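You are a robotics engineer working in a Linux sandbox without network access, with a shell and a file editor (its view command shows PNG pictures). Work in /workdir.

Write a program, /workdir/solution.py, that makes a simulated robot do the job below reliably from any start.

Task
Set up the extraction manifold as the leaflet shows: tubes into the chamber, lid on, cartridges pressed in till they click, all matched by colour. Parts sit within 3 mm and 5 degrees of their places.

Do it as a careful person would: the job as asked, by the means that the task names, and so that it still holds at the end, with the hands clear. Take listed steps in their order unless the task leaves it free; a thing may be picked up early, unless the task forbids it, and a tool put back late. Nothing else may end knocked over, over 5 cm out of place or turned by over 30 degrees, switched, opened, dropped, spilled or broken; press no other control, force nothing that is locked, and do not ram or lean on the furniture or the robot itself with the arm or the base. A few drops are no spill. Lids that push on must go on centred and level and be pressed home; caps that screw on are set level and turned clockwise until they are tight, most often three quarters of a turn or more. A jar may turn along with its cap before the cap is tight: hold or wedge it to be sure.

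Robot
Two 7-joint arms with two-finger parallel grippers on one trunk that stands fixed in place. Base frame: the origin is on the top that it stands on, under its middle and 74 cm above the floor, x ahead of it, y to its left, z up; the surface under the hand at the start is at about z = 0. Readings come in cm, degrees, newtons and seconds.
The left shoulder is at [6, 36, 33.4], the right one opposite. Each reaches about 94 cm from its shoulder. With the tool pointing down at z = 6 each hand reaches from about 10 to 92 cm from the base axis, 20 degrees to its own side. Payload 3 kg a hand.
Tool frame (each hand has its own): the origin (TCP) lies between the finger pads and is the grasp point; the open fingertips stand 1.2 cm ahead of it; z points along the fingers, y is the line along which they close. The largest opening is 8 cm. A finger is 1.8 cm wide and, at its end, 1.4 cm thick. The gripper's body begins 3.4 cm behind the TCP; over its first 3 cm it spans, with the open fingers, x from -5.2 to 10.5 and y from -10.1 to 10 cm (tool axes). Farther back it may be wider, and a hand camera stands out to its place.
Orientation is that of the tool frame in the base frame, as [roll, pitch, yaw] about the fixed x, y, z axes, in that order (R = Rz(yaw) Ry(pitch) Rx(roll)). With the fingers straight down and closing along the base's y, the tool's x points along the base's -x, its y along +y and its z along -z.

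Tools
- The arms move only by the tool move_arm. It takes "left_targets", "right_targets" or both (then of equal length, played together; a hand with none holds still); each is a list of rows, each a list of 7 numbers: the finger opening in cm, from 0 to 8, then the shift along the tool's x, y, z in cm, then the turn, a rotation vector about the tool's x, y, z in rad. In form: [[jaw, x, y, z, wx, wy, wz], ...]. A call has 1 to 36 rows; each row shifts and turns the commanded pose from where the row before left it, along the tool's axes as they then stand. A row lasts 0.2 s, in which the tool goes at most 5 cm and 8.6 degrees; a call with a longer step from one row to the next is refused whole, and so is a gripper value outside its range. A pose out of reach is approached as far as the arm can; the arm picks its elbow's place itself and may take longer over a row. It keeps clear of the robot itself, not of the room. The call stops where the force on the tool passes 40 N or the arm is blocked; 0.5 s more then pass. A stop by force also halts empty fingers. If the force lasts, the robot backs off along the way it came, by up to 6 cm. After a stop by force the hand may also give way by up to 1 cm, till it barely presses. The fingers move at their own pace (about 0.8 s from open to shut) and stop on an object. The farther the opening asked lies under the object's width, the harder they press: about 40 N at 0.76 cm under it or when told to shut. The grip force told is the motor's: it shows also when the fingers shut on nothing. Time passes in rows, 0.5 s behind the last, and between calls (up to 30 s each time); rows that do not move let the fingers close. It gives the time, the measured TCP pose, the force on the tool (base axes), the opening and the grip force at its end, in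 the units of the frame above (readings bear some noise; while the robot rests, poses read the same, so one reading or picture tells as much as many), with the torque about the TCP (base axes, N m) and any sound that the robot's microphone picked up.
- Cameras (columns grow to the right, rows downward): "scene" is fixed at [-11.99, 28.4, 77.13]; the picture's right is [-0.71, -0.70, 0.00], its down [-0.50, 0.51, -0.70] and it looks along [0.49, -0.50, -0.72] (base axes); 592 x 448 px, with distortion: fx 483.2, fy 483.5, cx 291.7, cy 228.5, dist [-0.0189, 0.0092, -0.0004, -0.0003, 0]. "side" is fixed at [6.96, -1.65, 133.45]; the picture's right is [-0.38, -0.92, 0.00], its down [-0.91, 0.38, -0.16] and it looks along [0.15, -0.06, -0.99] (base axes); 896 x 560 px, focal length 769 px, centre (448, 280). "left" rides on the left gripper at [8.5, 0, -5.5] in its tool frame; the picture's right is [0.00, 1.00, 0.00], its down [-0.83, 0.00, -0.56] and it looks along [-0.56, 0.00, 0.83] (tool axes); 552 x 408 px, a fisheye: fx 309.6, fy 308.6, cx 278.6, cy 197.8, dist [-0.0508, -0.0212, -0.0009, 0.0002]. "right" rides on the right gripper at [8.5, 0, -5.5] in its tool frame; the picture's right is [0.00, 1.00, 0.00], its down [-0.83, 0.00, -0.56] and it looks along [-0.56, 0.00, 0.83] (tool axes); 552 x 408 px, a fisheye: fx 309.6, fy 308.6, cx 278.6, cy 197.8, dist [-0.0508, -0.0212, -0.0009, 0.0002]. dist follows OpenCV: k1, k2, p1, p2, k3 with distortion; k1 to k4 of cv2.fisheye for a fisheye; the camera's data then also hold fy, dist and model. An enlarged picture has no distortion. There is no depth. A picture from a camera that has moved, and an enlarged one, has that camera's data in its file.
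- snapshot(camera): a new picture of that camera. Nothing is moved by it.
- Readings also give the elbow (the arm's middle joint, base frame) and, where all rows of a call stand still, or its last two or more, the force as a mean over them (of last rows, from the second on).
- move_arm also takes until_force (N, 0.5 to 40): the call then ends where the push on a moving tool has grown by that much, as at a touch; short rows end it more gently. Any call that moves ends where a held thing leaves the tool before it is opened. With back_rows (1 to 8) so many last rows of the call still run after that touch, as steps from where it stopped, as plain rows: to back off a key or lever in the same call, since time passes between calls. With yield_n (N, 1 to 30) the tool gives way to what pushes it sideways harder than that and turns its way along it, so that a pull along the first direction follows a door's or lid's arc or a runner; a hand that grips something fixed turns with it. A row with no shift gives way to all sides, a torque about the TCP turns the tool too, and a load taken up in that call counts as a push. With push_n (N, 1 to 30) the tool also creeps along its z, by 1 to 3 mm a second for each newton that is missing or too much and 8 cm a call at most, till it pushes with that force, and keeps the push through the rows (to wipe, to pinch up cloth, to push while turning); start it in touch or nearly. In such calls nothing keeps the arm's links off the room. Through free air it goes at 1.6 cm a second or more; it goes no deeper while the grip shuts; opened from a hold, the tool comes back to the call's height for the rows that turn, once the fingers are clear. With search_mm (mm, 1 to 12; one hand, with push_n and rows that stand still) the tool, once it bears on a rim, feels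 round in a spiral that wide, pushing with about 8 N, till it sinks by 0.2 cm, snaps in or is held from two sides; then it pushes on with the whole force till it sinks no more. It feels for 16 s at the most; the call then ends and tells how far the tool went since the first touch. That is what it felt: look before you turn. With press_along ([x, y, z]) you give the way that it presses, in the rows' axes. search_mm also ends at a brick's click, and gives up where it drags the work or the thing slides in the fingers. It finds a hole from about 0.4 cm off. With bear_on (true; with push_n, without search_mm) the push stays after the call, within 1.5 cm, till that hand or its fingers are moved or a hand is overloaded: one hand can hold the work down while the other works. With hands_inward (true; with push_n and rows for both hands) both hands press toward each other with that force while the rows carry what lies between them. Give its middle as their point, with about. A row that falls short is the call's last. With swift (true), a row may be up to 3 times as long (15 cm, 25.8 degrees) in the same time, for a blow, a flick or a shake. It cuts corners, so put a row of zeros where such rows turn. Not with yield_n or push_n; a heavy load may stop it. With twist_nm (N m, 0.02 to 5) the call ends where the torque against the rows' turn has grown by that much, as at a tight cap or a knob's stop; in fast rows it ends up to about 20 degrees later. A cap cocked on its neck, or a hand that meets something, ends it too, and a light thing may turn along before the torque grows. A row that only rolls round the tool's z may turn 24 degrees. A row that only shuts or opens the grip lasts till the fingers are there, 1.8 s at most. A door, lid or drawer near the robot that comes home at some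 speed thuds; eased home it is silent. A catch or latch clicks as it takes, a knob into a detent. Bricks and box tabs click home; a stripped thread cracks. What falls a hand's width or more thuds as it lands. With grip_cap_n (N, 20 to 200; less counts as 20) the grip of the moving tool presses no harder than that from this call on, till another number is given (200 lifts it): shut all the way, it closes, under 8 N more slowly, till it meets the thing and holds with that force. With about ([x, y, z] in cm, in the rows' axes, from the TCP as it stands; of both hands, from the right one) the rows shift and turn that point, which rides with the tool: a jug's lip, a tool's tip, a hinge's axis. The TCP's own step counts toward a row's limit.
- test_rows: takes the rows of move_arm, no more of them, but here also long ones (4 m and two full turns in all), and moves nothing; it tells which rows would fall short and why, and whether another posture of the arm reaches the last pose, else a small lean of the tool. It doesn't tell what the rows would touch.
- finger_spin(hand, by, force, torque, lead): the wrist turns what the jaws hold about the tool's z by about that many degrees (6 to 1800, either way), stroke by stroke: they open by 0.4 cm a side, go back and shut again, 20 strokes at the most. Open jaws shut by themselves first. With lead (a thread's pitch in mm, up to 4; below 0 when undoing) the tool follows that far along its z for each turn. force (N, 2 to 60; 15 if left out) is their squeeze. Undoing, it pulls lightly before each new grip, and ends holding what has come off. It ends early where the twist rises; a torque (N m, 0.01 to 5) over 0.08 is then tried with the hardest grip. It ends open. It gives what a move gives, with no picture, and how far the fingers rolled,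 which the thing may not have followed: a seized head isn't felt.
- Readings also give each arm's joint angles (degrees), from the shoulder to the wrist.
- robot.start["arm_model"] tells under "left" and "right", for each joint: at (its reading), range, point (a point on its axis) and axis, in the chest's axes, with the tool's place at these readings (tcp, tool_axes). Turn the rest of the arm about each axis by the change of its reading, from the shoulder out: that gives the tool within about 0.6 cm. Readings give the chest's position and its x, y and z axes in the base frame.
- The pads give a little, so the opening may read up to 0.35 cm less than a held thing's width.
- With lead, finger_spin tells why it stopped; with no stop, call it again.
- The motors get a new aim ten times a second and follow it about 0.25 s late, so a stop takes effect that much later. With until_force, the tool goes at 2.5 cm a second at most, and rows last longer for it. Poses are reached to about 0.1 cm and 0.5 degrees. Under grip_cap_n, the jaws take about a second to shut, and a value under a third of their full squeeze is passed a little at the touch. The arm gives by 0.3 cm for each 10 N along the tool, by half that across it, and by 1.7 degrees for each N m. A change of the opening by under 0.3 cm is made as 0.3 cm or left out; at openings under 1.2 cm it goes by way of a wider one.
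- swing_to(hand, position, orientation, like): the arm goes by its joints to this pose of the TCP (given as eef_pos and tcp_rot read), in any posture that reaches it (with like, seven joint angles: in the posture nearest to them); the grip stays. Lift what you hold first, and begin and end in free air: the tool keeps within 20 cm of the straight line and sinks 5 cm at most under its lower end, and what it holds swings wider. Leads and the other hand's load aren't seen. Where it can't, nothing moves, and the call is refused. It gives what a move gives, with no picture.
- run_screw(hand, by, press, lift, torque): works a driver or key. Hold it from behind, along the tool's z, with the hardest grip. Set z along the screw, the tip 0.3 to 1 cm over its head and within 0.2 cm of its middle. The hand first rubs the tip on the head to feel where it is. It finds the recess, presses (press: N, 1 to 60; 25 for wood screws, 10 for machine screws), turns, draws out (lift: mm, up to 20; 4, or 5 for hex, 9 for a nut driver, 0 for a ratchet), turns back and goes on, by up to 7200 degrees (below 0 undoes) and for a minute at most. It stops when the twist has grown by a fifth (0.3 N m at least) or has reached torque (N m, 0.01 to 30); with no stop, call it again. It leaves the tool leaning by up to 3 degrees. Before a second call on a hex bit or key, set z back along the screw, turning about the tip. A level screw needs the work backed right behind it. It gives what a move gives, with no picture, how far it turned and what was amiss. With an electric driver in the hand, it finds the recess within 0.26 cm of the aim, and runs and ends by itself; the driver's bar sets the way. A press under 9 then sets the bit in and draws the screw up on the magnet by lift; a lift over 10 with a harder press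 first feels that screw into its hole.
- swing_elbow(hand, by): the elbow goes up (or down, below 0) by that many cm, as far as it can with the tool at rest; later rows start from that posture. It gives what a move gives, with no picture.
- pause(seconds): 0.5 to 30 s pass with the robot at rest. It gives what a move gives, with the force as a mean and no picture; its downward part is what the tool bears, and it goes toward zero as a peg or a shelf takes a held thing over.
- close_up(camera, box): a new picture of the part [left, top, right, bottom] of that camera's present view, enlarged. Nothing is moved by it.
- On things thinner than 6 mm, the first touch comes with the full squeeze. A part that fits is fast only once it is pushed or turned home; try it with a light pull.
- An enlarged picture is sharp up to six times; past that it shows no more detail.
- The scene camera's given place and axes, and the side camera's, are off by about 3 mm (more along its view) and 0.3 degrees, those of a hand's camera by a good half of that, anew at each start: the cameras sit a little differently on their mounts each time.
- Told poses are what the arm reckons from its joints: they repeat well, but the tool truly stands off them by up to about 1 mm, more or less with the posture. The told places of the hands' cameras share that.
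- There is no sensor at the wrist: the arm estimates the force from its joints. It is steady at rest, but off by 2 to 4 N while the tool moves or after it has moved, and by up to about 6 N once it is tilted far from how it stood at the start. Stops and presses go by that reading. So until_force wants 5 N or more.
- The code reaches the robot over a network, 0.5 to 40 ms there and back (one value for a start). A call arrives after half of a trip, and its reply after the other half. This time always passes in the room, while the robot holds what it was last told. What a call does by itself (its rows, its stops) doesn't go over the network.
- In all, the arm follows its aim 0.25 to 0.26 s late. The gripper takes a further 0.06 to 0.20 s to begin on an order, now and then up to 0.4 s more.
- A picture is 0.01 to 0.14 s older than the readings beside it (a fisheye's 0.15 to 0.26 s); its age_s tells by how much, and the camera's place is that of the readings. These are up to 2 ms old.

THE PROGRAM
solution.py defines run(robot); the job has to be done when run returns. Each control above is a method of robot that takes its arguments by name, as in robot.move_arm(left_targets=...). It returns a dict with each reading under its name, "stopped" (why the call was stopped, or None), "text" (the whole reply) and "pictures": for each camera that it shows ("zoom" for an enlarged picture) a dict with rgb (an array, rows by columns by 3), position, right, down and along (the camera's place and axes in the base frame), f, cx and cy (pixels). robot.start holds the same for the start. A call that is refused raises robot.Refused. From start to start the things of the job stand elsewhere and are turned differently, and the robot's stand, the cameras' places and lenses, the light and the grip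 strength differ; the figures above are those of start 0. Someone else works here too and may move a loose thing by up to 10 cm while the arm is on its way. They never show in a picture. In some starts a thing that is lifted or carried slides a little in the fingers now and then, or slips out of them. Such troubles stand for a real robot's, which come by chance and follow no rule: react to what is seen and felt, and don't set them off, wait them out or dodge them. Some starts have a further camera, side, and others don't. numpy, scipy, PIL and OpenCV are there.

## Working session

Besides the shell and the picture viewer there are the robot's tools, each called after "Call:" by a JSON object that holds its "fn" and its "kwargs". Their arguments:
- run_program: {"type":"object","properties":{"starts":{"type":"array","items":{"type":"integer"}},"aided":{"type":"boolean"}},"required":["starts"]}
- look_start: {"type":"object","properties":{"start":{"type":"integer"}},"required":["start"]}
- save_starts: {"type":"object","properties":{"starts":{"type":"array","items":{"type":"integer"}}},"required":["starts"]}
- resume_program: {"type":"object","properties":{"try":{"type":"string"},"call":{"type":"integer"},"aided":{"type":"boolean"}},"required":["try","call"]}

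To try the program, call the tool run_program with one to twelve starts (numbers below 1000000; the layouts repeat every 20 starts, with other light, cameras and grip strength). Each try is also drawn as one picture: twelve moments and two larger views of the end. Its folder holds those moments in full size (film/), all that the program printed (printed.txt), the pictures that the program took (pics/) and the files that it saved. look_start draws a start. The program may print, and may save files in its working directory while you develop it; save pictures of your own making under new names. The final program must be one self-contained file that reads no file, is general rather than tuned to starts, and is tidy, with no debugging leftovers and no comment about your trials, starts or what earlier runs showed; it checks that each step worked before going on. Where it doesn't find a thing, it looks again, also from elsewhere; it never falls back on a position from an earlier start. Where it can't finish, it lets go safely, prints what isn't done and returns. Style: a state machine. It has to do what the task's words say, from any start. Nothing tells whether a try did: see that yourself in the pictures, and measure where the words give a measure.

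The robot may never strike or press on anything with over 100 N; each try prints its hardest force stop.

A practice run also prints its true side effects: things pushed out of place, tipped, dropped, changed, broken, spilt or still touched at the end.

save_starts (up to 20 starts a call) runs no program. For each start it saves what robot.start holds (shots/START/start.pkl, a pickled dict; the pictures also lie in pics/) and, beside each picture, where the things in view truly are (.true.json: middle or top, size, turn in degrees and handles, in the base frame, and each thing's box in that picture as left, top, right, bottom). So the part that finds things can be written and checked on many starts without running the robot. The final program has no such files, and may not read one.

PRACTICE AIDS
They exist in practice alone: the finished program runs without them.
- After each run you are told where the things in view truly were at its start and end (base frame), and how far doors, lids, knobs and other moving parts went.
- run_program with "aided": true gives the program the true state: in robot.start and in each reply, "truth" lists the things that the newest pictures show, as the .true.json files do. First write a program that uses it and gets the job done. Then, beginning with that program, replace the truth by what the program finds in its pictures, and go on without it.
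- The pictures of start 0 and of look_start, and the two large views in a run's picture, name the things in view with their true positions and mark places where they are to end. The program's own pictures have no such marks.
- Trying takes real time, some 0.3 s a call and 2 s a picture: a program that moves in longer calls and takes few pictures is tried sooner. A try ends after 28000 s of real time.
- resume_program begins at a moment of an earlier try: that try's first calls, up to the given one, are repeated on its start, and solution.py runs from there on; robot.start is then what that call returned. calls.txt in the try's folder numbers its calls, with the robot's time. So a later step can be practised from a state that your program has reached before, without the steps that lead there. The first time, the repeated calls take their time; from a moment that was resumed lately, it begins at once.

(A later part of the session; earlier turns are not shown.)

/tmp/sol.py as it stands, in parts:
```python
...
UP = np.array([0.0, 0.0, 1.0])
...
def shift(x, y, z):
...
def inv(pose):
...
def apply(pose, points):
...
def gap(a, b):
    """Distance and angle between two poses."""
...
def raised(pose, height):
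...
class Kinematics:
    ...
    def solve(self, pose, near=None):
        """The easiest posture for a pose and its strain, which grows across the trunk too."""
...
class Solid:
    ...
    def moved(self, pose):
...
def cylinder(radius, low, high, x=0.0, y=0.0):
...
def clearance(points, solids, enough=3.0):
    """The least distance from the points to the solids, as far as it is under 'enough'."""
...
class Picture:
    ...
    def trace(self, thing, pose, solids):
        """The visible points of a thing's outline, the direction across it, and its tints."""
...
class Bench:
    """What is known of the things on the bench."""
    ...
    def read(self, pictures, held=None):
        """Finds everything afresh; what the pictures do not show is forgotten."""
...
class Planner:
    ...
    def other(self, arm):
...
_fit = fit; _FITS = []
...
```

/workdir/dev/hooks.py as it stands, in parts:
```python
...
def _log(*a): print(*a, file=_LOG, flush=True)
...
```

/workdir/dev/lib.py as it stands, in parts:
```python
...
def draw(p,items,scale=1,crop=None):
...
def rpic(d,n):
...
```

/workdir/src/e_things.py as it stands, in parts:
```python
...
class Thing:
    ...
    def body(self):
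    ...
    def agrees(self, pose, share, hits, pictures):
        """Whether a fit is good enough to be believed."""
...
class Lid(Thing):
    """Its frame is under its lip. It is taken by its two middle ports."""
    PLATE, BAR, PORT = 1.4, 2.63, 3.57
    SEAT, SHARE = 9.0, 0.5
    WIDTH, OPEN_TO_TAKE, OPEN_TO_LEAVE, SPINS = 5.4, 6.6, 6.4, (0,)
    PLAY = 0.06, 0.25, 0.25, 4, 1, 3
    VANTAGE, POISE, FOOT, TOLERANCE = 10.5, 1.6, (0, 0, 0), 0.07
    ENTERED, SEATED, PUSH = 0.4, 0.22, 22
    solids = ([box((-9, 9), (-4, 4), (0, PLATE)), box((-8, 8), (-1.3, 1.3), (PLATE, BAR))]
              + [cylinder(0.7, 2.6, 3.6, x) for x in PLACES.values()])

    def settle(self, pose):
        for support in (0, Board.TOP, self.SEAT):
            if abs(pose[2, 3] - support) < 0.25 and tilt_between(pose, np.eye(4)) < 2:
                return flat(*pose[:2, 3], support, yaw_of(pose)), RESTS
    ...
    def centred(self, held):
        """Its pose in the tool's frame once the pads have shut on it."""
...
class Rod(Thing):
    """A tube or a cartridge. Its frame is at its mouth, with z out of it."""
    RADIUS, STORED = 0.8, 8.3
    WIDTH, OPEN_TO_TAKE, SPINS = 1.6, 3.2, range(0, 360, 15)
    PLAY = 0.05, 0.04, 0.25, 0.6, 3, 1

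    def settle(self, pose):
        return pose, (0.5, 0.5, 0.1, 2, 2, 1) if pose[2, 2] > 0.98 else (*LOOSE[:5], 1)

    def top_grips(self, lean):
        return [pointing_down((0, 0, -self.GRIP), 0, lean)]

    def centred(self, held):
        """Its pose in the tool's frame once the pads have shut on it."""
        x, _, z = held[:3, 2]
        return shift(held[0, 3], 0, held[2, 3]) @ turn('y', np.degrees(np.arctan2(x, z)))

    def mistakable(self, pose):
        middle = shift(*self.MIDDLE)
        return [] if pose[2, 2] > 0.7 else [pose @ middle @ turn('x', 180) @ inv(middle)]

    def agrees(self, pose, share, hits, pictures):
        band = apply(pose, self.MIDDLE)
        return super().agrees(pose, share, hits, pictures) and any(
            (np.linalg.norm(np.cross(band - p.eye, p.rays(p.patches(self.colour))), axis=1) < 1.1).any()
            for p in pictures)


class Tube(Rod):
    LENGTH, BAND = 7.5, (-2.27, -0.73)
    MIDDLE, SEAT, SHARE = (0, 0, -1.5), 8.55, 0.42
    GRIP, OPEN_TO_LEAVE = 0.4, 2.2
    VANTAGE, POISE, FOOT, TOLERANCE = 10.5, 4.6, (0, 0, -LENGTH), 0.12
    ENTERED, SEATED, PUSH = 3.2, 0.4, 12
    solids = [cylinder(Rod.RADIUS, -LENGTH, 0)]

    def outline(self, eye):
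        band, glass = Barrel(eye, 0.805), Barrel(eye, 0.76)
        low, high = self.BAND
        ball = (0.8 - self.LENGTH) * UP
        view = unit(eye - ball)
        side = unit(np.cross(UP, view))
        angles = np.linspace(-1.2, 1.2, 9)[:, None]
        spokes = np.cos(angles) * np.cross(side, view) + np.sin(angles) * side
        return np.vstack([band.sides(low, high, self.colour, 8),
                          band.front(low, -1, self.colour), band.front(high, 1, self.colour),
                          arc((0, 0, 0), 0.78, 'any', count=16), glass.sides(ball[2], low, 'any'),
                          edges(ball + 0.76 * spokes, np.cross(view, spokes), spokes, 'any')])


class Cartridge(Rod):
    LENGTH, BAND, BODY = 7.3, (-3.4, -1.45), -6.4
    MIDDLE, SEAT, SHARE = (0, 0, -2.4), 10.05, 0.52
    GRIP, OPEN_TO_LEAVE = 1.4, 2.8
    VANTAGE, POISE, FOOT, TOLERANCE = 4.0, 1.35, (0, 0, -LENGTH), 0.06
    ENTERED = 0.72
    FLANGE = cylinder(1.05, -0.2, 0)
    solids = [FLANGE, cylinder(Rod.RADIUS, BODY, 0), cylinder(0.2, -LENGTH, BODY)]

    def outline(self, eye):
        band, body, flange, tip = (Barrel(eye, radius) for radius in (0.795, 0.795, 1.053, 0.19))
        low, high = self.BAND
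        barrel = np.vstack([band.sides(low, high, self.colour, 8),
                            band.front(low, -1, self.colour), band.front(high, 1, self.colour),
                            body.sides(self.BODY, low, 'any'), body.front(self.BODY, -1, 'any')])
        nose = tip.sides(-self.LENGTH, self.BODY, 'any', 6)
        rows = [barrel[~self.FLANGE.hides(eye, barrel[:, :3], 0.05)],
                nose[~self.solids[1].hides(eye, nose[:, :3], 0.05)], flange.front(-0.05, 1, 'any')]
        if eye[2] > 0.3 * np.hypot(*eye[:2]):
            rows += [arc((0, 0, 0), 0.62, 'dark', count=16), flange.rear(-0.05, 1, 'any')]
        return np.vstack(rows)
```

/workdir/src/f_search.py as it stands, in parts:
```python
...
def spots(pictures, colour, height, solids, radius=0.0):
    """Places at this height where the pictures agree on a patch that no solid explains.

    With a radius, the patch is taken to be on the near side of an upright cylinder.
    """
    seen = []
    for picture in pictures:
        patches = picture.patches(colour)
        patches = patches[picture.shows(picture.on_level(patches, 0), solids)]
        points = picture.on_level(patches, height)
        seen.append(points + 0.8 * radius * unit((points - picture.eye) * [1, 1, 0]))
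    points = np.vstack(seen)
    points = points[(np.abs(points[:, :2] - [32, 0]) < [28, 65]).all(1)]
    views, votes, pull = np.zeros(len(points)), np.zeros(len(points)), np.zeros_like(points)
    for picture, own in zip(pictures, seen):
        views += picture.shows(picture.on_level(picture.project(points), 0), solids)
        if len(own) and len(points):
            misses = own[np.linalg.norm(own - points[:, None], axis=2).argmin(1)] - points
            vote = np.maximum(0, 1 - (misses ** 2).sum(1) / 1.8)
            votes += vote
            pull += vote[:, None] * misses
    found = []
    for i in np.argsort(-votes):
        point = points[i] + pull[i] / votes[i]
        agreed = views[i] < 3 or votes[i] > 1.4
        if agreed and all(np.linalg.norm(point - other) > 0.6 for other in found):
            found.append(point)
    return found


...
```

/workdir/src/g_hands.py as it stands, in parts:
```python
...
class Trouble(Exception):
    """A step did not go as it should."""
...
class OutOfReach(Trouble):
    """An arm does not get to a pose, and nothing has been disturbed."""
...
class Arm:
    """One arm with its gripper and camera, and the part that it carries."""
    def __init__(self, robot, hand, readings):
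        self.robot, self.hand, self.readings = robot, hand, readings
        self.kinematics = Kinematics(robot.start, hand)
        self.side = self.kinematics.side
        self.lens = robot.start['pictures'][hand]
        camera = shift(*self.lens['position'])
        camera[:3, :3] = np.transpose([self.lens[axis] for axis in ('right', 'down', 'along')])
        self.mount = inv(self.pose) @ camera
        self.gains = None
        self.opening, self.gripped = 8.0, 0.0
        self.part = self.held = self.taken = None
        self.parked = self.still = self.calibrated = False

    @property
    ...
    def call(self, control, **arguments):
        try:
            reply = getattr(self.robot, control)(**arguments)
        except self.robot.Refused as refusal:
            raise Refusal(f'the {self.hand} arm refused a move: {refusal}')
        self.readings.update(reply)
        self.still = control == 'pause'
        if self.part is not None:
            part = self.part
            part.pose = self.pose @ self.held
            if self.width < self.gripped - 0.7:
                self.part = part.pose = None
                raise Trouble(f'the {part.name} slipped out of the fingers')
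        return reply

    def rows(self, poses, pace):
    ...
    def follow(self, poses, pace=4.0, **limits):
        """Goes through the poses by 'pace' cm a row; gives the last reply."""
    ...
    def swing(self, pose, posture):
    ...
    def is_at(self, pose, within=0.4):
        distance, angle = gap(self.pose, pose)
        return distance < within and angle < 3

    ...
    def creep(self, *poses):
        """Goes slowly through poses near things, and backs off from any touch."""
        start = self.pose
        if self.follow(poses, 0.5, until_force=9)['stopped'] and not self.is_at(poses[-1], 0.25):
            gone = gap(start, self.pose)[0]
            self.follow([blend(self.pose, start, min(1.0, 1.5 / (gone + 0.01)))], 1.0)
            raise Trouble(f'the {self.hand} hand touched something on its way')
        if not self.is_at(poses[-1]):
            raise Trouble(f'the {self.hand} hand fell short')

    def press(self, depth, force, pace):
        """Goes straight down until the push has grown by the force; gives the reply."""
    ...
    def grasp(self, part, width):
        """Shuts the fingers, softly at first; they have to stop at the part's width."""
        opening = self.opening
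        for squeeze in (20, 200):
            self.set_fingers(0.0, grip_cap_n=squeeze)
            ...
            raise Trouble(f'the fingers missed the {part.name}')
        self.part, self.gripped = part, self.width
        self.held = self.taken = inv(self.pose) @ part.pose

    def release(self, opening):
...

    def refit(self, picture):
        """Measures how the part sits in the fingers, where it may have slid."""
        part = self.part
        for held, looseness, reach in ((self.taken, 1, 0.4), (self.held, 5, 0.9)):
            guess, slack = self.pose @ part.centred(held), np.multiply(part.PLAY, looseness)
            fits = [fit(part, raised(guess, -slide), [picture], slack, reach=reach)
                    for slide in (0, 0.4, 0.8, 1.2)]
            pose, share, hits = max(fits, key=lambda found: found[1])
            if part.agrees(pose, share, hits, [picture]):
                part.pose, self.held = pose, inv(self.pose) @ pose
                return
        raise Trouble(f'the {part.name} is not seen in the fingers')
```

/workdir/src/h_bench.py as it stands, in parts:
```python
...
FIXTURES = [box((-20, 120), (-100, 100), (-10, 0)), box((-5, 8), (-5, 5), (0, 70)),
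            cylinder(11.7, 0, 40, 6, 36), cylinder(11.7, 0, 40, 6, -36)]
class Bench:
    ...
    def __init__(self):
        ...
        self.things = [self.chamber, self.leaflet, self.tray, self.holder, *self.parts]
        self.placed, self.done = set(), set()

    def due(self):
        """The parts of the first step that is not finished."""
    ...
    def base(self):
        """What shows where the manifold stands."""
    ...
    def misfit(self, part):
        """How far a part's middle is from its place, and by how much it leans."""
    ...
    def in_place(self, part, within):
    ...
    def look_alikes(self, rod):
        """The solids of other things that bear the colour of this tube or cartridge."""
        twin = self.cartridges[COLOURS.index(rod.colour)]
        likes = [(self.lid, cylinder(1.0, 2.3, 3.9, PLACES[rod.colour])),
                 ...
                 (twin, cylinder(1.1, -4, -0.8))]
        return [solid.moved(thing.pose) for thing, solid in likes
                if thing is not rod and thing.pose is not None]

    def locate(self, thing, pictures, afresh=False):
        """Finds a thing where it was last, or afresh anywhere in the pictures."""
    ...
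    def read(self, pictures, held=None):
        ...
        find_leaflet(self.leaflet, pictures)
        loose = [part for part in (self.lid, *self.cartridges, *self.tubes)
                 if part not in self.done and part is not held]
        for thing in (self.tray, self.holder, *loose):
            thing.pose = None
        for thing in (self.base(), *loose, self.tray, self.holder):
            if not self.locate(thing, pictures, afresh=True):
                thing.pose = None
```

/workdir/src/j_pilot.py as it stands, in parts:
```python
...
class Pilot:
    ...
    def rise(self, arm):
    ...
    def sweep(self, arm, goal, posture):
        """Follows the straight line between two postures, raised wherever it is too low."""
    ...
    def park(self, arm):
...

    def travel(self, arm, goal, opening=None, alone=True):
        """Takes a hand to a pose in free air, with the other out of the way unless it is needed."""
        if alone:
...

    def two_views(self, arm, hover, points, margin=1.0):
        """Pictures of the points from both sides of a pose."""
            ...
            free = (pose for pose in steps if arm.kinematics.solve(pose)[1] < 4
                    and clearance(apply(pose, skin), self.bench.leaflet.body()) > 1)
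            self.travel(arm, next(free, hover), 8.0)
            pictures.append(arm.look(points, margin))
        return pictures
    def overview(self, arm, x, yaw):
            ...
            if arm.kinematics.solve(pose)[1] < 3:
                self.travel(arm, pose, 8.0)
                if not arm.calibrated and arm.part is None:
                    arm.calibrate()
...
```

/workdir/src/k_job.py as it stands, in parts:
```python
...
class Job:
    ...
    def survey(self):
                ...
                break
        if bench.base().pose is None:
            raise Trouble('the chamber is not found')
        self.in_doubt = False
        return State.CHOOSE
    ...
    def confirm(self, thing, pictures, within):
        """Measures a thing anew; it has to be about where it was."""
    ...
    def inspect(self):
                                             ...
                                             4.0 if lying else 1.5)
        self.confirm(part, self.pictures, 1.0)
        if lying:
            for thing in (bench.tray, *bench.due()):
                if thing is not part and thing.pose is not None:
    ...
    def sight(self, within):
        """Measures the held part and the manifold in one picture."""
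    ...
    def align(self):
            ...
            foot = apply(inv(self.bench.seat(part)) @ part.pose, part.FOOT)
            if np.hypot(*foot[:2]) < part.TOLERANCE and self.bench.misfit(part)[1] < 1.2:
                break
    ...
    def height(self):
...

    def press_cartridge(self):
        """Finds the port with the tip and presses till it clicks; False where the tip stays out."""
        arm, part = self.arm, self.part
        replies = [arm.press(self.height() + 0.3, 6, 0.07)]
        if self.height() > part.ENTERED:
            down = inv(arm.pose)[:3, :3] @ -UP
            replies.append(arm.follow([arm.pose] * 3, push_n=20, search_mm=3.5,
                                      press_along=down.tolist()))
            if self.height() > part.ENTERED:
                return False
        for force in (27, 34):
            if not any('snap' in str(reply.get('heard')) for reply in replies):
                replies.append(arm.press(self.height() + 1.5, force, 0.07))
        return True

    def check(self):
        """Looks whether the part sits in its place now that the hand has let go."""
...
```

```bash
cd /workdir && export OMP_NUM_THREADS=1 && cat dev/lib.py | head -60; cat > /tmp/tg.py <<'EOF'
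exec(open('/workdir/dev/lib.py').read())
d='/workdir/runs/019_start8';P=[rpic(d,n) for n in [9, 12, 15, 18, 25, 28, 31, 34]]
b=Bench();_fit=fit
def fit(thing,*a,**k):
    r=_fit(thing,*a,**k)
    if thing.name=='green tube' and r[1]>.3: print(r[0][:3,3].round(1),r[0][:3,2].round(1),'%.2f %.0f score %.1f'%(r[1],r[2],r[1]**2*r[2]))
    return r
b.read(P)
EOF
python3 /tmp/tg.py
```

```text
import glob,pickle,sys,os
sys.path.insert(0,'/workdir/dev')
for _f in sorted(glob.glob('/workdir/src/*.py')): exec(compile(open(_f).read(),_f,'exec'))
from mont import mont
np.set_printoptions(precision=3,suppress=True,linewidth=170)
def load(f): return pickle.load(open(f,'rb'))
MOUNT=shift(8.5,0,-5.5)@turn('y',-34.2)@turn('z',90)
def draw(p,items,scale=1,crop=None):
    im=np.clip(p.rgb[:,:,::-1],0,255).astype(np.uint8)
    im=cv2.resize(im,None,fx=scale,fy=scale,interpolation=cv2.INTER_CUBIC);U=[]
    for thing,pose in items:
        t=p.trace(thing,pose,())
        if not len(t[0]):continue
        u=(p.project(t[0])+.5)*scale;U.append(u)
        for a in u: cv2.circle(im,(int(a[0]*4-2),int(a[1]*4-2)),4,(255,0,255),-1,cv2.LINE_AA,2)
    if crop and U:
        U=np.vstack(U);c=(U.min(0)+U.max(0))/2;r=np.ptp(U,axis=0).max()/2*1.3+10
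        im=cv2.resize(cv2.getRectSubPix(im,(int(2*r),int(2*r)),tuple(c)),(crop,crop),interpolation=cv2.INTER_CUBIC)
    return im
def tool_of(read,h):
    T=shift(*read[h+'_eef_pos']);T[:3,:3]=Rotation.from_euler('xyz',read[h+'_tcp_rot'],degrees=True).as_matrix();return T
_M=load('/workdir/dev/mounts.pkl')
def gains_of(s,h):
    return 140/np.median(np.vstack([load(f'/workdir/data/{s}/z{h}{k}.pkl')['pic']['rgb'].reshape(-1,3)[::7] for k in range(3)]),0)
_G={}
def pic(s,n):
    d=load(f'/workdir/data/{s}/{n}.pkl');h=d['hand'][0]
    if (s,h) not in _G:_G[s,h]=gains_of(s,h)
    return Picture(d['pic'],d['tool']@_M[s,h],_G[s,h],placed(finger_solids(d['jaw']),d['tool']))
def truth(s):
    T={}
    for n in('zr0','zr1','zr2','zl0','zl1','zl2','t0'):
        t=load(f'/workdir/data/{s}/{n}.pkl')['truth']
        for k in set(x['name'] for x in t):
            v=[x for x in t if x['name']==k]
            if len(v)>len(T.get(k,[])):T[k]=v
    return T
def rundir(a): return sorted(glob.glob(f'/workdir/runs/{a}*'))[0]
def rpic(d,n):
    x=load(f'{d}/p{n}.pkl');data=dict(x['data'],rgb=cv2.imdecode(x['jpg'],1))
    p=Picture(data,x['pose'],x['gains'],[Solid(*s) for s in x['blockers']]);p.truth=data['truth'];return p
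def thing_of(name):
    return {t.name:t for t in Bench().things}[name]
[34.3 30.   8.4] [0. 0. 1.] 0.42 121 score 20.9
[ 58.4 -47.3   1.5] [-0.1 -1.  -0. ] 0.46 75 score 16.1
[ 58.5 -47.3   1.3] [-0.1 -1.  -0. ] 0.46 77 score 16.6
[ 58.7 -43.2   1.8] [0.1 1.  0.1] 0.43 71 score 12.9
[ 58.7 -43.2   1.7] [0.1 1.  0.1] 0.43 72 score 13.6
[ 58.2 -44.6   2.2] [-0.1  1.   0.3] 0.40 60 score 9.8
[ 58.1 -44.6   2.2] [-0.1  1.   0.3] 0.41 62 score 10.6
[ 59.  -44.3   1. ] [0.1 1.  0.1] 0.40 64 score 10.2
[ 58.8 -44.3   1.3] [0.  1.  0.1] 0.42 69 score 12.3
[ 58.5 -47.2   1.2] [-0.1 -1.  -0. ] 0.45 76 score 15.4
[ 58.6 -46.6   1.2] [-0.2 -1.   0.1] 0.39 69 score 10.8
[ 58.7 -46.8   0.9] [-0.2 -1.   0.1] 0.42 74 score 13.1
[ 58.6 -46.5   1.3] [ 0.  -1.  -0.2] 0.39 70 score 10.7
[ 58.6 -46.5   1.3] [ 0.  -1.  -0.2] 0.39 71 score 10.8
[ 58.8 -44.3   1.3] [0.  1.  0.1] 0.42 69 score 12.3
[ 58.8 -44.3   1.3] [0.  1.  0.1] 0.42 68 score 12.1
```

```bash
cd /workdir && export OMP_NUM_THREADS=1 && cat > /tmp/tg.py <<'EOF'
exec(open('/workdir/dev/lib.py').read())
d='/workdir/runs/019_start8';P=[rpic(d,n) for n in [9, 12, 15, 18, 25, 28, 31, 34]]
b=Bench();t=b.tubes[1];ims=[]
g=shift(34.3,30,8.35)
for p in P:
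    if len(p.trace(t,g,())[0])>20:
        r=fit(t,g,[p],(.3,.3,.1,2,2,1));print(r[1],r[2]); ims.append(draw(p,[(t,g)],3,400))
for x in b.tubes:
    print(x.name,[ '%.2f'%fit(x,shift(*xy,8.35),P,(.3,.3,.1,2,2,1))[1] for xy in ((34.4,29.9),(32.5,25.9),(30.6,22),(28.7,18))])
cv2.imwrite('/tmp/a.png',np.hstack(ims))
EOF
python3 /tmp/tg.py
```

```text
0.6653830609065411 48.5729634461775
0.4853586047868402 35.43117814943933
0.30716431543225264 22.422995026554442
0.3628387138660792 25.761548684491622
blue tube ['0.24', '0.22', '0.50', '0.29']
green tube ['0.42', '0.24', '0.26', '0.28']
yellow tube ['0.29', '0.44', '0.27', '0.56']
red tube ['0.24', '0.49', '0.26', '0.52']
```

View /tmp/a.png

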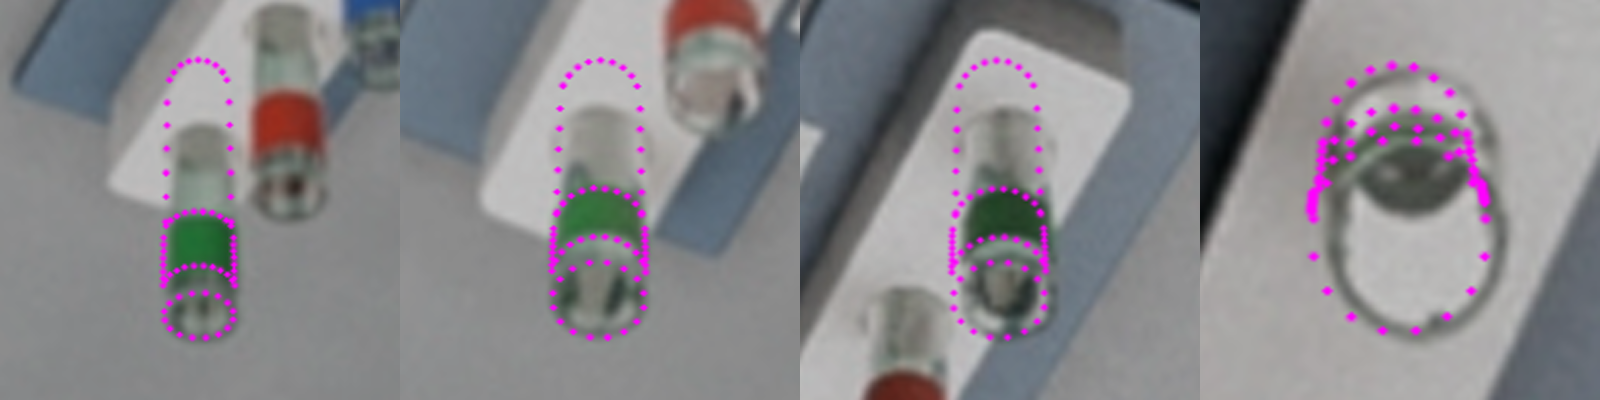

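```bash
cd /workdir && cat > dev/ed.py <<'EOF'
def sub(path, old, new):
    path = '/workdir/' + path
    s = open(path).read()
    assert s.count(old) == 1, (path, old, s.count(old))
    open(path, 'w').write(s.replace(old, new))
def between(path, first, last, new):
    path = '/workdir/' + path
    s = open(path).read()
    i = s.index(first); j = len(s) if last is None else s.index(last, i)
    open(path, 'w').write(s[:i] + new + s[j:])
EOF
python3 - <<'EOF'
exec(open('/workdir/dev/ed.py').read())
sub('src/g_hands.py', '''        self.part, self.gripped = part, self.width
        self.held = self.taken = inv(self.pose) @ part.pose
''', '''        held = inv(self.pose) @ part.pose
        self.held = self.taken = part.centred(held) if width == part.WIDTH else held
        self.part, self.gripped = part, self.width
''')
between('src/g_hands.py', '    def refit(self, picture):', None, '''    def refit(self, picture):
        """Measures how the part sits in the fingers: as it was taken, lower, or slid aside."""
        part, fits = self.part, []
        for aside, slack in ((0, part.SNUG), (0, part.SLID), (-0.7, part.SLID), (0.7, part.SLID)):
            for lower in (0, 0.5, 1.0):
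                guess = raised(self.pose @ shift(aside, 0, 0) @ self.taken, -lower)
                pose, share, hits = fit(part, guess, [picture], slack, reach=0.45)
                if part.agrees(pose, share, hits, [picture]):
                    fits.append((share + 0.08 * (slack is part.SNUG), pose))
        if not fits:
            raise Trouble(f'the {part.name} is not seen in the fingers')
        part.pose = max(fits, key=lambda found: found[0])[1]
        self.held = inv(self.pose) @ part.pose
''')
sub('src/e_things.py', "    PLAY = 0.05, 0.04, 0.25, 0.6, 3, 1\n", "    SNUG, SLID = (0.08, 0.04, 0.25, 0.6, 3, 1), (0.4, 0.04, 0.3, 0.6, 10, 1)\n")
sub('src/e_things.py', "    PLAY = 0.06, 0.25, 0.25, 4, 1, 3\n", "    SNUG, SLID = (0.06, 0.25, 0.25, 4, 1, 3), (0.1, 0.5, 0.4, 12, 2, 6)\n")

sub('src/k_job.py', "self.bench.misfit(part)[1] < 1.2", "self.bench.misfit(part)[1] < part.SKEW")
sub('src/e_things.py', "VANTAGE, POISE, FOOT, TOLERANCE = 10.5, 1.6, (0, 0, 0), 0.07", "VANTAGE, POISE, FOOT, TOLERANCE, SKEW = 10.5, 1.6, (0, 0, 0), 0.07, 1.2")
sub('src/e_things.py', "VANTAGE, POISE, FOOT, TOLERANCE = 10.5, 4.6, (0, 0, -LENGTH), 0.12", "VANTAGE, POISE, FOOT, TOLERANCE, SKEW = 10.5, 4.6, (0, 0, -LENGTH), 0.12, 2.0")
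sub('src/e_things.py', "VANTAGE, POISE, FOOT, TOLERANCE = 4.0, 1.35, (0, 0, -LENGTH), 0.06", "VANTAGE, POISE, FOOT, TOLERANCE, SKEW = 4.0, 1.35, (0, 0, -LENGTH), 0.07, 2.0")
between('src/k_job.py', '    def press_cartridge(self):', '    def check(self):', '''    def press_cartridge(self):
        """Finds the port with the tip and presses till it clicks, or is seen to be home."""
        arm, part = self.arm, self.part
        arm.clicked = False
        arm.press(self.height() + 0.3, 6, 0.07)
        if not arm.clicked and abs(self.height() - part.ENTERED) > 0.13:
            down = inv(arm.pose)[:3, :3] @ -UP
            arm.follow([arm.pose] * 3, push_n=20, search_mm=3.5, press_along=down.tolist())
        for force in (27, 34):
            if not arm.clicked and self.height() < part.ENTERED + 0.13:
                arm.press(self.height() + 1.5, force, 0.07)
        if not arm.clicked:
            self.sight(0.6)
        return arm.clicked or self.bench.in_place(part, 0.2)

''')
sub('src/e_things.py', "    ENTERED = 0.72\n", "    ENTERED = 0.59\n")
sub('src/g_hands.py', "        self.parked = self.still = self.calibrated = False\n", "        self.parked = self.still = self.calibrated = self.clicked = False\n")
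sub('src/g_hands.py', "        self.still = control == 'pause'\n", "        self.still = control == 'pause'\n        self.clicked |= any(sound in str(reply.get('heard')) for sound in ('snap', 'click'))\n")

# views may fall a little short
between('src/j_pilot.py', '    def travel(self', '    def two_views', '''    def travel(self, arm, goal, opening=None, alone=True, within=0.4):
        """Takes a hand to a pose in free air, with the other out of the way unless it is needed."""
        if alone:
            self.park(self.planner.other(arm))
        self.rise(arm)
        if opening is not None and arm.part is None:
            arm.opening = opening
        posture = arm.kinematics.solve(goal, arm.joints)[0]
        if posture is not None:
            self.sweep(arm, goal, posture)
            if not arm.is_at(goal, within):
                arm.follow([goal])
            if not arm.is_at(goal, within) and alone:
                arm.follow([raised(arm.pose, 10)])
                with contextlib.suppress(Refusal):
                    arm.swing(raised(goal, 10), posture)
                    arm.follow([goal])
        if not arm.is_at(goal, within):
            raise OutOfReach(arm, goal)

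''')
sub('src/g_hands.py', "return distance < within and angle < 3", "return distance < within and angle < 7 * within")
sub('src/g_hands.py', "not self.is_at(poses[-1], 0.25)", "not self.is_at(poses[-1], 0.3)")
sub('src/j_pilot.py', '''                    and clearance(apply(pose, skin), self.bench.leaflet.body()) > 1)
            self.travel(arm, next(free, hover), 8.0)
''', '''                    and clearance(apply(pose, skin), FIXTURES + self.bench.leaflet.body()) > 1)
            self.travel(arm, next(free, hover), 8.0, within=3.0)
''')
sub('src/j_pilot.py', "                self.travel(arm, pose, 8.0)\n", "                self.travel(arm, pose, 8.0, within=3.0)\n")

# survey order, phantoms
sub('src/h_bench.py', '''        loose = [part for part in (self.lid, *self.cartridges, *self.tubes)
                 if part not in self.done and part is not held]
        for thing in (self.tray, self.holder, *loose):
            thing.pose = None
        for thing in (self.base(), *loose, self.tray, self.holder):
            if not self.locate(thing, pictures, afresh=True):
                thing.pose = None
''', '''        loose = [thing for thing in (self.lid, *self.cartridges, self.tray, self.holder, *self.tubes)
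                 if thing not in self.done and thing is not held]
        for thing in loose:
            thing.pose = None
        for thing in (self.base(), *loose):
            if not self.locate(thing, pictures, afresh=True):
                thing.pose = None
''')
sub('src/h_bench.py', '''        return [solid.moved(thing.pose) for thing, solid in likes
                if thing is not rod and thing.pose is not None]
''', '''        return self.decoys[rod] + [solid.moved(thing.pose) for thing, solid in likes
                                   if thing is not rod and thing.pose is not None]
''')
sub('src/h_bench.py', '''        """The solids of other things that bear the colour of this tube or cartridge."""
''', '''        """Solids round whatever else bears the colour of this tube or cartridge."""
''')
sub('src/h_bench.py', "        self.placed, self.done = set(), set()\n", "        self.placed, self.done = set(), set()\n        self.decoys = collections.defaultdict(list)\n")
sub('src/k_job.py', '''        self.confirm(part, self.pictures, 1.0)
        if lying:
''', '''        if not bench.locate(part, self.pictures):
            if lying:
                bench.decoys[part].append(cylinder(4, 0, 3, *apply(part.pose, part.MIDDLE)[:2]))
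            raise Trouble(f'the {part.name} is not where it was')
        if lying:
''')
sub('src/k_job.py', '''                break
        if bench.base().pose is None:
''', '''                break
        else:
            bench.decoys.clear()
        if bench.base().pose is None:
''')
sub('src/f_search.py', "(np.abs(points[:, :2] - [32, 0]) < [28, 65])", "(np.abs(points[:, :2] - [30, 0]) < [27, 65])")
# hooks: log only the chosen refit, and the rehearsal's text
open('/workdir/dev/hooks.py','a').write('''_refit = Arm.refit
def _hrefit(self, picture):
    _D['quiet'] = True; before = self.held
    try: _refit(self, picture)
    finally: _D['quiet'] = False
    h = self.held; ax = h[:3, 2]; fit(self.part, self.part.pose, [picture], [0.01] * 6, reach=0.1)
    _log(f"  inhand x {h[0,3]-self.taken[0,3]:+.2f} z {h[2,3]-self.taken[2,3]:+.2f} turned {gap(h, self.taken)[1]:.1f}")
Arm.refit = _hrefit
def _hrehearse(self, *poses):
    r = self.robot.test_rows(**{self.hand + '_targets': self.rows(poses, 3.0)[:36]}); _D['calls'] += 1
    if 'fall short' in r['text']:
        _log('  REHEARSE', r['text'][:400]); raise OutOfReach(self, poses[-1])
Arm.rehearse = _hrehearse
''')
EOF
export OMP_NUM_THREADS=1 OPENBLAS_NUM_THREADS=1; python3 dev/t_survey.py 1 6 8 9 13 | cut -c1-120; cp /tmp/survey2.pkl /tmp/s5.pkl; grep -h -B1 -A2 "until_force': 6" runs/019_start*/log.txt runs/015_start1/log.txt | grep -A2 -B2 "n2[0-9] {'until_force': 6" | grep height | awk '{print $2}' | tr '\n' ' '; ./build.sh
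```

```text
1 0.75 0.81 0.61 0.71 BAD-tube holder-0.5 0.66 0.56 0.68 0.57 0.64 0.66 0.68 0.65 10.9
6 0.67 0.85 0.70 0.69 0.56 0.70 0.63 0.66 0.71 0.87 0.74 0.74 13.4
8 0.77 0.91 0.76 0.72 0.60 0.63 0.69 0.70 0.73 0.73 0.80 0.72 10.6
9 0.69 0.87 0.65 0.68 0.57 0.56 0.65 0.60 0.68 0.87 0.72 0.73 12.9
13 0.60 0.82 0.59 0.51 0.60 0.61 0.62 0.64 0.64 0.64 0.74 0.68 12.8
4.59 -0.02 -0.02 4.55 0.01 0.01 4.66 -0.01 -0.01 4.61 -0.04 -0.04 1.35 0.97 1.27 0.86 1.30 0.89 1.38 0.80 4.71 -0.02 -0.02 4.61 -0.03 -0.03 4.57 0.90 0.90 4.71 -0.03 -0.03 4.60 -0.02 -0.02 4.67 -0.01 -0.01 4.56 -0.05 -0.05 4.58 0.37 0.37 4.75 -0.05 -0.05 1.32 0.53 0.53 1.36 0.80 1.32 0.73 1.32 0.85 4.62 -0.02 -0.02 4.58 3.03 3.03 4.66 -0.01 -0.01 4.61 -0.03 -0.03 1.40 0.63 0.63 1.31 0.60 0.60 1.31 0.87 1.33 0.28 0.28 4.61 0.04 0.04 4.72 3.25 4.55 3.20 4.52 0.11 0.11 4.68 0.88 4.63 0.05 0.05 4.61 0.07 0.07 1.32 0.83 1.37 0.57 0.57 1.31 0.69 0.69 1.41 0.78 built 1882
```

```bash
cd /workdir && export OMP_NUM_THREADS=1 OPENBLAS_NUM_THREADS=1 && (nohup python3 dev/t_survey.py > /tmp/survey.txt 2>&1 &) ; python3 -m pyflakes solution.py 2>&1 | head
```

```text
python3.13: No module named pyflakes
```

Call:
{"fn": "run_program", "kwargs": {"starts": [2,3,4,6,7,11,18,19], "aided": true}}

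```text
start 2: the program ran to its end; ended at 665 s after 392 calls; force stops 0; side effects: none; picture: runs/021_start2/film.png
truly, at the start (base frame, cm): manifold chamber middle [29.7, 0.4, 4.8], turned -153.0 degrees; collection tube middle [32.7, 33.0, 4.6], turned -100.0 degrees; collection tube middle [31.9, 28.7, 4.6], turned -100.0 degrees; collection tube middle [31.2, 24.3, 4.6], turned -100.0 degrees; collection tube middle [30.4, 20.0, 4.6], turned -100.0 degrees; manifold lid middle [24.2, -29.4, 2.6], turned 81.0 degrees; extraction cartridge middle [31.9, -14.9, 1.4], turned -175.0 degrees; extraction cartridge middle [32.0, -23.3, 4.7], turned -91.0 degrees; extraction cartridge middle [32.0, -27.7, 4.7], turned -91.0 degrees; extraction cartridge middle [32.8, -33.7, 1.6], turned 103.0 degrees; manifold leaflet middle [55.4, 7.7, 13.3], turned -89.0 degrees; label tape roll middle [59.0, 49.0, 1.0], turned -90.0 degrees; lens wipe box middle [59.0, -51.0, 3.5], turned -97.0 degrees; collection tube holder middle [31.6, 26.5, 1.7], turned -100.0 degrees
truly, at the end (base frame, cm): manifold chamber middle [29.7, 0.4, 4.8], turned -153.0 degrees; collection tube middle [29.4, 0.3, 4.8], turned -47.0 degrees; collection tube middle [36.6, 3.9, 4.8], turned -74.0 degrees; collection tube middle [25.9, -1.5, 4.8], turned -105.0 degrees; collection tube middle [33.0, 2.1, 4.8], turned -43.0 degrees; manifold lid middle [31.2, 1.2, 10.8], turned -153.0 degrees; extraction cartridge middle [25.9, -1.6, 15.4], turned 74.0 degrees; extraction cartridge middle [29.4, 0.2, 15.4], turned -82.0 degrees; extraction cartridge middle [33.0, 2.1, 15.4], turned -94.0 degrees; extraction cartridge middle [36.6, 3.9, 15.4], turned 67.0 degrees
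The manifold is set up.

start 3: the program ran to its end; ended at 1134 s after 618 calls; force stops 0; side effects: sm cartridge red is still touched; picture: runs/021_start3/film.png
truly, at the start (base frame, cm): manifold chamber middle [25.6, 4.9, 4.8], turned -151.0 degrees; collection tube middle [25.1, 36.1, 4.6], turned -75.0 degrees; collection tube middle [26.2, 31.8, 4.6], turned -75.0 degrees; collection tube middle [27.4, 27.6, 4.6], turned -75.0 degrees; collection tube middle [28.6, 23.4, 4.6], turned -75.0 degrees; manifold lid middle [22.8, -21.9, 2.6], turned -86.0 degrees; extraction cartridge middle [29.4, -8.4, 0.9], turned 85.0 degrees; extraction cartridge middle [29.5, -19.2, 4.7], turned -86.0 degrees; extraction cartridge middle [29.8, -23.6, 4.7], turned -86.0 degrees; extraction cartridge middle [31.7, -30.2, 1.6], turned -95.0 degrees; manifold leaflet middle [54.2, 16.4, 13.3], turned -81.0 degrees; label tape roll middle [59.0, 54.0, 1.0], turned -90.0 degrees; collection tube holder middle [26.8, 29.7, 1.7], turned -75.0 degrees
truly, at the end (base frame, cm): manifold chamber middle [25.6, 4.7, 4.8], turned -152.0 degrees; collection tube middle [25.4, 4.6, 4.8], turned -78.0 degrees; collection tube middle [32.5, 8.3, 4.8], turned -1.0 degrees; collection tube middle [21.8, 2.7, 4.8], turned -152.0 degrees; collection tube middle [29.0, 6.4, 4.8], turned -47.0 degrees; manifold lid middle [42.3, 44.3, 2.7], turned 23.0 degrees; extraction cartridge middle [29.4, -8.4, 0.9], turned 85.0 degrees; extraction cartridge middle [44.6, 45.3, 7.0], turned 91.0 degrees; extraction cartridge middle [41.0, 43.7, 7.4], turned 76.0 degrees; extraction cartridge middle [37.6, 42.0, 8.1], turned -68.0 degrees; collection tube holder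 middle [26.8, 29.7, 1.7], turned -74.0 degrees; label tape roll middle [59.0, 54.0, 1.0], turned -90.0 degrees; manifold leaflet middle [54.2, 16.4, 13.3], turned -81.0 degrees
check: the red cartridge does not sit in its place
align: the lid is not where it was
survey: the chamber is not found
survey: the chamber is not found
survey: the chamber is not found
survey: the chamber is not found
survey: the chamber is not found
survey: the chamber is not found
give_up: the left hand touched something on its way
Not done: blue cartridge, red cartridge.

start 4: the program ran to its end; ended at 824 s after 433 calls; force stops 0; side effects: none; picture: runs/021_start4/film.png
truly, at the start (base frame, cm): manifold chamber middle [26.5, -7.4, 4.8], turned 135.0 degrees; collection tube middle [23.6, 28.3, 4.6], turned -83.0 degrees; collection tube middle [24.1, 24.0, 4.6], turned -83.0 degrees; collection tube middle [24.6, 19.6, 4.6], turned -83.0 degrees; collection tube middle [25.1, 15.2, 4.6], turned -83.0 degrees; manifold lid middle [23.0, -31.0, 2.6], turned -83.0 degrees; extraction cartridge middle [28.9, -23.5, 4.7], turned -82.0 degrees; extraction cartridge middle [29.4, -27.9, 4.7], turned -82.0 degrees; extraction cartridge middle [30.8, -34.7, 1.8], turned 97.0 degrees; extraction cartridge middle [31.7, -37.9, 1.6], turned -25.0 degrees; manifold leaflet middle [53.1, -10.0, 13.3], turned -82.0 degrees; cartridge holder middle [24.6, -30.8, 1.0], turned -82.0 degrees; label tape roll middle [59.0, 44.0, 1.0], turned -90.0 degrees; collection tube holder middle [24.3, 21.8, 1.7], turned -83.0 degrees; lens wipe box middle [59.0, -56.0, 3.5], turned -97.0 degrees
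truly, at the end (base frame, cm): manifold chamber middle [26.5, -7.4, 4.8], turned 135.0 degrees; collection tube middle [26.4, -7.3, 4.8], turned 22.0 degrees; collection tube middle [32.1, -12.9, 4.8], turned -145.0 degrees; collection tube middle [23.5, -4.4, 4.8], turned -8.0 degrees; collection tube middle [29.2, -10.1, 4.8], turned -83.0 degrees; manifold lid middle [27.7, -8.6, 10.8], turned 135.0 degrees; extraction cartridge middle [23.4, -4.4, 15.4], turned -84.0 degrees; extraction cartridge middle [26.3, -7.3, 15.4], turned -127.0 degrees; extraction cartridge middle [29.1, -10.1, 15.4], turned -97.0 degrees; extraction cartridge middle [32.0, -12.9, 15.4], turned -171.0 degrees
The manifold is set up.

start 6: the program crashed; ended at 358 s after 216 calls; force stops 0; side effects: none; picture: runs/021_start6/film.png
truly, at the start (base frame, cm): manifold chamber middle [30.2, -1.0, 4.8], turned 124.0 degrees; collection tube middle [29.8, 32.2, 4.6], turned -77.0 degrees; collection tube middle [30.8, 27.9, 4.6], turned -77.0 degrees; collection tube middle [31.8, 23.6, 4.6], turned -77.0 degrees; collection tube middle [32.7, 19.3, 4.6], turned -77.0 degrees; manifold lid middle [24.1, -25.6, 2.6], turned -88.0 degrees; extraction cartridge middle [31.3, -18.9, 4.7], turned -90.0 degrees; extraction cartridge middle [33.7, -21.6, 1.4], turned -63.0 degrees; extraction cartridge middle [34.5, -28.5, 1.2], turned -25.0 degrees; extraction cartridge middle [32.2, -37.0, 1.2], turned -121.0 degrees; manifold leaflet middle [53.1, 5.7, 13.3], turned -87.0 degrees; lens wipe box middle [59.0, -51.0, 3.5], turned -97.0 degrees; collection tube holder middle [31.3, 25.7, 1.7], turned -77.0 degrees
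truly, at the end (base frame, cm): manifold chamber middle [30.2, -1.0, 4.8], turned 124.0 degrees; collection tube middle [30.1, -0.7, 4.8], turned -73.0 degrees; collection tube middle [34.6, -7.4, 4.8], turned -133.0 degrees; collection tube middle [27.8, 2.6, 4.8], turned -12.0 degrees; collection tube middle [32.3, -4.0, 4.8], turned -87.0 degrees; manifold lid middle [24.0, -25.7, 2.6], turned -88.0 degrees; extraction cartridge middle [31.3, -18.9, 4.7], turned -90.0 degrees; extraction cartridge middle [33.7, -21.6, 1.4], turned -63.0 degrees; extraction cartridge middle [34.5, -28.5, 1.2], turned -25.0 degrees; extraction cartridge middle [32.2, -37.0, 1.2], turned -121.0 degrees; cartridge holder middle [26.1, -25.5, 1.0], turned -90.0 degrees
fetch: the lid slipped out of the fingers
Traceback (most recent call last):
  File "solution.py", line 1785, in run
    Job(robot).run()
    ~~~~~~~~~~~~~~^^
  File "solution.py", line 1500, in run
    state = getattr(self, state.name.lower())()
  File "solution.py", line 1853, in g
    try: r = f(self)
             ~^^^^^^
  File "solution.py", line 1536, in survey
    bench.read(pictures, loaded and loaded.part)
    ~~~~~~~~~~^^^^^^^^^^^^^^^^^^^^^^^^^^^^^^^^^^
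  File "solution.py", line 1844, in _hread
    _D['quiet'] = True; t = time.time(); _read(self, pictures, *a); _D['quiet'] = False
                                         ~~~~~^^^^^^^^^^^^^^^^^^^^
  File "solution.py", line 1139, in read
    if not self.locate(thing, pictures, afresh=True):
           ~~~~~~~~~~~^^^^^^^^^^^^^^^^^^^^^^^^^^^^^^
  File "solution.py", line 1118, in locate
    self.put(thing, pose)
    ~~~~~~~~^^^^^^^^^^^^^
  File "solution.py", line 1129, in put
    part.pose = self.seat(part)
                ~~~~~~~~~^^^^^^
  File "solution.py", line 1059, in seat
    return base.pose @ shift(PLACES[part.colour], 0, part.SEAT)
           ~~~~~~~~~~^~~~~~~~~~~~~~~~~~~~~~~~~~~~~~~~~~~~~~~~~~
ValueError: matmul: Input operand 0 does not have enough dimensions (has 0, gufunc core with signature (n?,k),(k,m?)->(n?,m?) requires 1)

start 7: the program ran to its end; ended at 629 s after 375 calls; force stops 0; side effects: none; picture: runs/021_start7/film.png
truly, at the start (base frame, cm): manifold chamber middle [25.7, -0.6, 4.8], turned -155.0 degrees; collection tube middle [31.8, 33.1, 4.6], turned -119.0 degrees; collection tube middle [29.7, 29.3, 4.6], turned -119.0 degrees; collection tube middle [27.6, 25.4, 4.6], turned -119.0 degrees; collection tube middle [25.4, 21.6, 4.6], turned -119.0 degrees; manifold lid middle [22.7, -26.0, 2.6], turned -73.0 degrees; extraction cartridge middle [27.3, -17.7, 4.7], turned -73.0 degrees; extraction cartridge middle [28.6, -21.9, 4.7], turned -73.0 degrees; extraction cartridge middle [31.7, -28.8, 1.6], turned -87.0 degrees; extraction cartridge middle [31.1, -30.3, 4.7], turned -73.0 degrees; manifold leaflet middle [54.0, -3.4, 13.3], turned -90.0 degrees; collection tube holder middle [28.6, 27.4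, 1.7], turned -119.0 degrees; label tape roll middle [59.0, 49.0, 1.0], turned -90.0 degrees; cartridge holder middle [24.2, -25.5, 1.0], turned -73.0 degrees; lens wipe box middle [59.0, -51.0, 3.5], turned -97.0 degrees
truly, at the end (base frame, cm): manifold chamber middle [25.8, -0.6, 4.8], turned -155.0 degrees; collection tube middle [25.5, -0.7, 4.8], turned -169.0 degrees; collection tube middle [32.7, 2.7, 4.8], turned -94.0 degrees; collection tube middle [21.9, -2.4, 4.8], turned -109.0 degrees; collection tube middle [29.1, 1.0, 4.8], turned -64.0 degrees; manifold lid middle [27.3, 0.1, 10.8], turned -155.0 degrees; extraction cartridge middle [21.9, -2.4, 15.4], turned -78.0 degrees; extraction cartridge middle [25.5, -0.7, 15.4], turned -72.0 degrees; extraction cartridge middle [29.1, 1.0, 15.4], turned 138.0 degrees; extraction cartridge middle [32.8, 2.7, 15.4], turned -71.0 degrees
The manifold is set up.

start 11: the program ran to its end; ended at 670 s after 385 calls; force stops 0; side effects: none; picture: runs/021_start11/film.png
truly, at the start (base frame, cm): manifold chamber middle [22.5, -8.8, 4.8], turned -160.0 degrees; collection tube middle [23.4, 17.9, 4.6], turned -94.0 degrees; collection tube middle [23.2, 13.5, 4.6], turned -94.0 degrees; collection tube middle [22.9, 9.2, 4.6], turned -94.0 degrees; collection tube middle [22.6, 4.8, 4.6], turned -94.0 degrees; manifold lid middle [24.9, -37.9, 2.6], turned -99.0 degrees; extraction cartridge middle [32.7, -32.5, 4.7], turned -99.0 degrees; extraction cartridge middle [32.0, -36.8, 4.7], turned -99.0 degrees; extraction cartridge middle [31.3, -41.1, 4.7], turned -99.0 degrees; extraction cartridge middle [30.6, -45.5, 4.7], turned -99.0 degrees; manifold leaflet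 middle [57.7, -16.1, 13.3], turned -90.0 degrees; cartridge holder middle [26.5, -38.1, 1.0], turned -99.0 degrees; lens wipe box middle [59.0, -61.0, 3.5], turned -97.0 degrees
truly, at the end (base frame, cm): manifold chamber middle [22.5, -8.8, 4.8], turned -160.0 degrees; collection tube middle [22.2, -8.9, 4.8], turned -74.0 degrees; collection tube middle [29.8, -6.1, 4.8], turned -118.0 degrees; collection tube middle [18.5, -10.2, 4.8], turned -74.0 degrees; collection tube middle [26.0, -7.5, 4.8], turned -89.0 degrees; manifold lid middle [24.0, -8.2, 10.8], turned -160.0 degrees; extraction cartridge middle [35.8, 40.5, 0.9], turned -63.0 degrees; extraction cartridge middle [32.0, -36.8, 4.7], turned -99.0 degrees; extraction cartridge middle [31.3, -41.1, 4.7], turned -99.0 degrees; extraction cartridge middle [30.6, -45.5, 4.7], turned -99.0 degrees
insert: the blue cartridge is not seen in the fingers
align: the blue cartridge is not seen in the fingers
align: the blue cartridge is not seen in the fingers
align: the blue cartridge is not seen in the fingers
align: the blue cartridge is not seen in the fingers
align: the blue cartridge is not seen in the fingers
align: the blue cartridge is not seen in the fingers
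align: the blue cartridge is not seen in the fingers
Not done: blue cartridge, green cartridge, yellow cartridge, red cartridge.

start 18: the program ran to its end; ended at 776 s after 443 calls; force stops 0; side effects: none; picture: runs/021_start18/film.png
truly, at the start (base frame, cm): manifold chamber middle [26.1, 0.6, 4.8], turned 86.0 degrees; collection tube middle [28.0, 34.1, 4.6], turned -83.0 degrees; collection tube middle [28.6, 29.7, 4.6], turned -83.0 degrees; collection tube middle [29.1, 25.4, 4.6], turned -83.0 degrees; collection tube middle [29.7, 21.0, 4.6], turned -83.0 degrees; manifold lid middle [25.1, -26.3, 2.6], turned -84.0 degrees; extraction cartridge middle [32.2, -16.6, 1.6], turned 54.0 degrees; extraction cartridge middle [33.0, -20.4, 1.5], turned 108.0 degrees; extraction cartridge middle [32.1, -27.8, 4.7], turned -84.0 degrees; extraction cartridge middle [33.5, -37.8, 0.9], turned -65.0 degrees; manifold leaflet middle [52.4, -4.0, 13.3], turned -91.0 degrees; label tape roll middle [59.0, 49.0, 1.0], turned -90.0 degrees; collection tube holder middle [28.8, 27.6, 1.7], turned -83.0 degrees
truly, at the end (base frame, cm): manifold chamber middle [26.2, 0.6, 4.8], turned 86.0 degrees; collection tube middle [26.2, 0.8, 4.8], turned -56.0 degrees; collection tube middle [25.7, -7.2, 4.8], turned -14.0 degrees; collection tube middle [26.5, 4.8, 4.8], turned -56.0 degrees; collection tube middle [25.9, -3.2, 4.8], turned -116.0 degrees; manifold lid middle [26.0, -1.2, 10.8], turned 86.0 degrees; extraction cartridge middle [26.4, 4.7, 15.4], turned 172.0 degrees; extraction cartridge middle [26.2, 0.8, 15.4], turned -56.0 degrees; extraction cartridge middle [25.9, -3.3, 15.4], turned -86.0 degrees; extraction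 cartridge middle [25.6, -7.3, 15.4], turned -49.0 degrees
The manifold is set up.

start 19: the program ran to its end; ended at 1004 s after 551 calls; force stops 0; side effects: none; picture: runs/021_start19/film.png
truly, at the start (base frame, cm): manifold chamber middle [27.6, 4.5, 4.8], turned -32.0 degrees; collection tube middle [27.0, 38.5, 4.6], turned -94.0 degrees; collection tube middle [26.7, 34.1, 4.6], turned -94.0 degrees; collection tube middle [26.4, 29.7, 4.6], turned -94.0 degrees; collection tube middle [26.1, 25.3, 4.6], turned -94.0 degrees; manifold lid middle [22.6, -19.6, 2.6], turned -95.0 degrees; extraction cartridge middle [31.7, -8.1, 0.9], turned 97.0 degrees; extraction cartridge middle [29.6, -18.1, 4.7], turned -95.0 degrees; extraction cartridge middle [29.2, -22.5, 4.7], turned -95.0 degrees; extraction cartridge middle [29.7, -29.3, 1.6], turned -7.0 degrees; manifold leaflet middle [54.7, 5.0, 13.3], turned -91.0 degrees; label tape roll middle [59.0, 54.0, 1.0], turned -90.0 degrees; collection tube holder middle [26.6, 31.9, 1.7], turned -94.0 degrees
truly, at the end (base frame, cm): manifold chamber middle [27.6, 4.5, 4.8], turned -32.0 degrees; collection tube middle [27.8, 4.4, 4.8], turned -80.0 degrees; collection tube middle [21.0, 8.6, 4.8], turned -79.0 degrees; collection tube middle [31.2, 2.2, 4.8], turned -66.0 degrees; collection tube middle [24.4, 6.5, 4.8], turned -96.0 degrees; manifold lid middle [26.2, 5.4, 10.8], turned -31.0 degrees; extraction cartridge middle [31.3, 2.3, 15.4], turned -173.0 degrees; extraction cartridge middle [27.9, 4.4, 15.4], turned -99.0 degrees; extraction cartridge middle [24.5, 6.5, 15.4], turned -83.0 degrees; extraction cartridge middle [21.0, 8.7, 15.4], turned 141.0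 degrees
inspect: the blue cartridge cannot be reached
inspect: the blue cartridge cannot be reached
fetch: the blue cartridge slipped out of the fingers
The manifold is set up.
```

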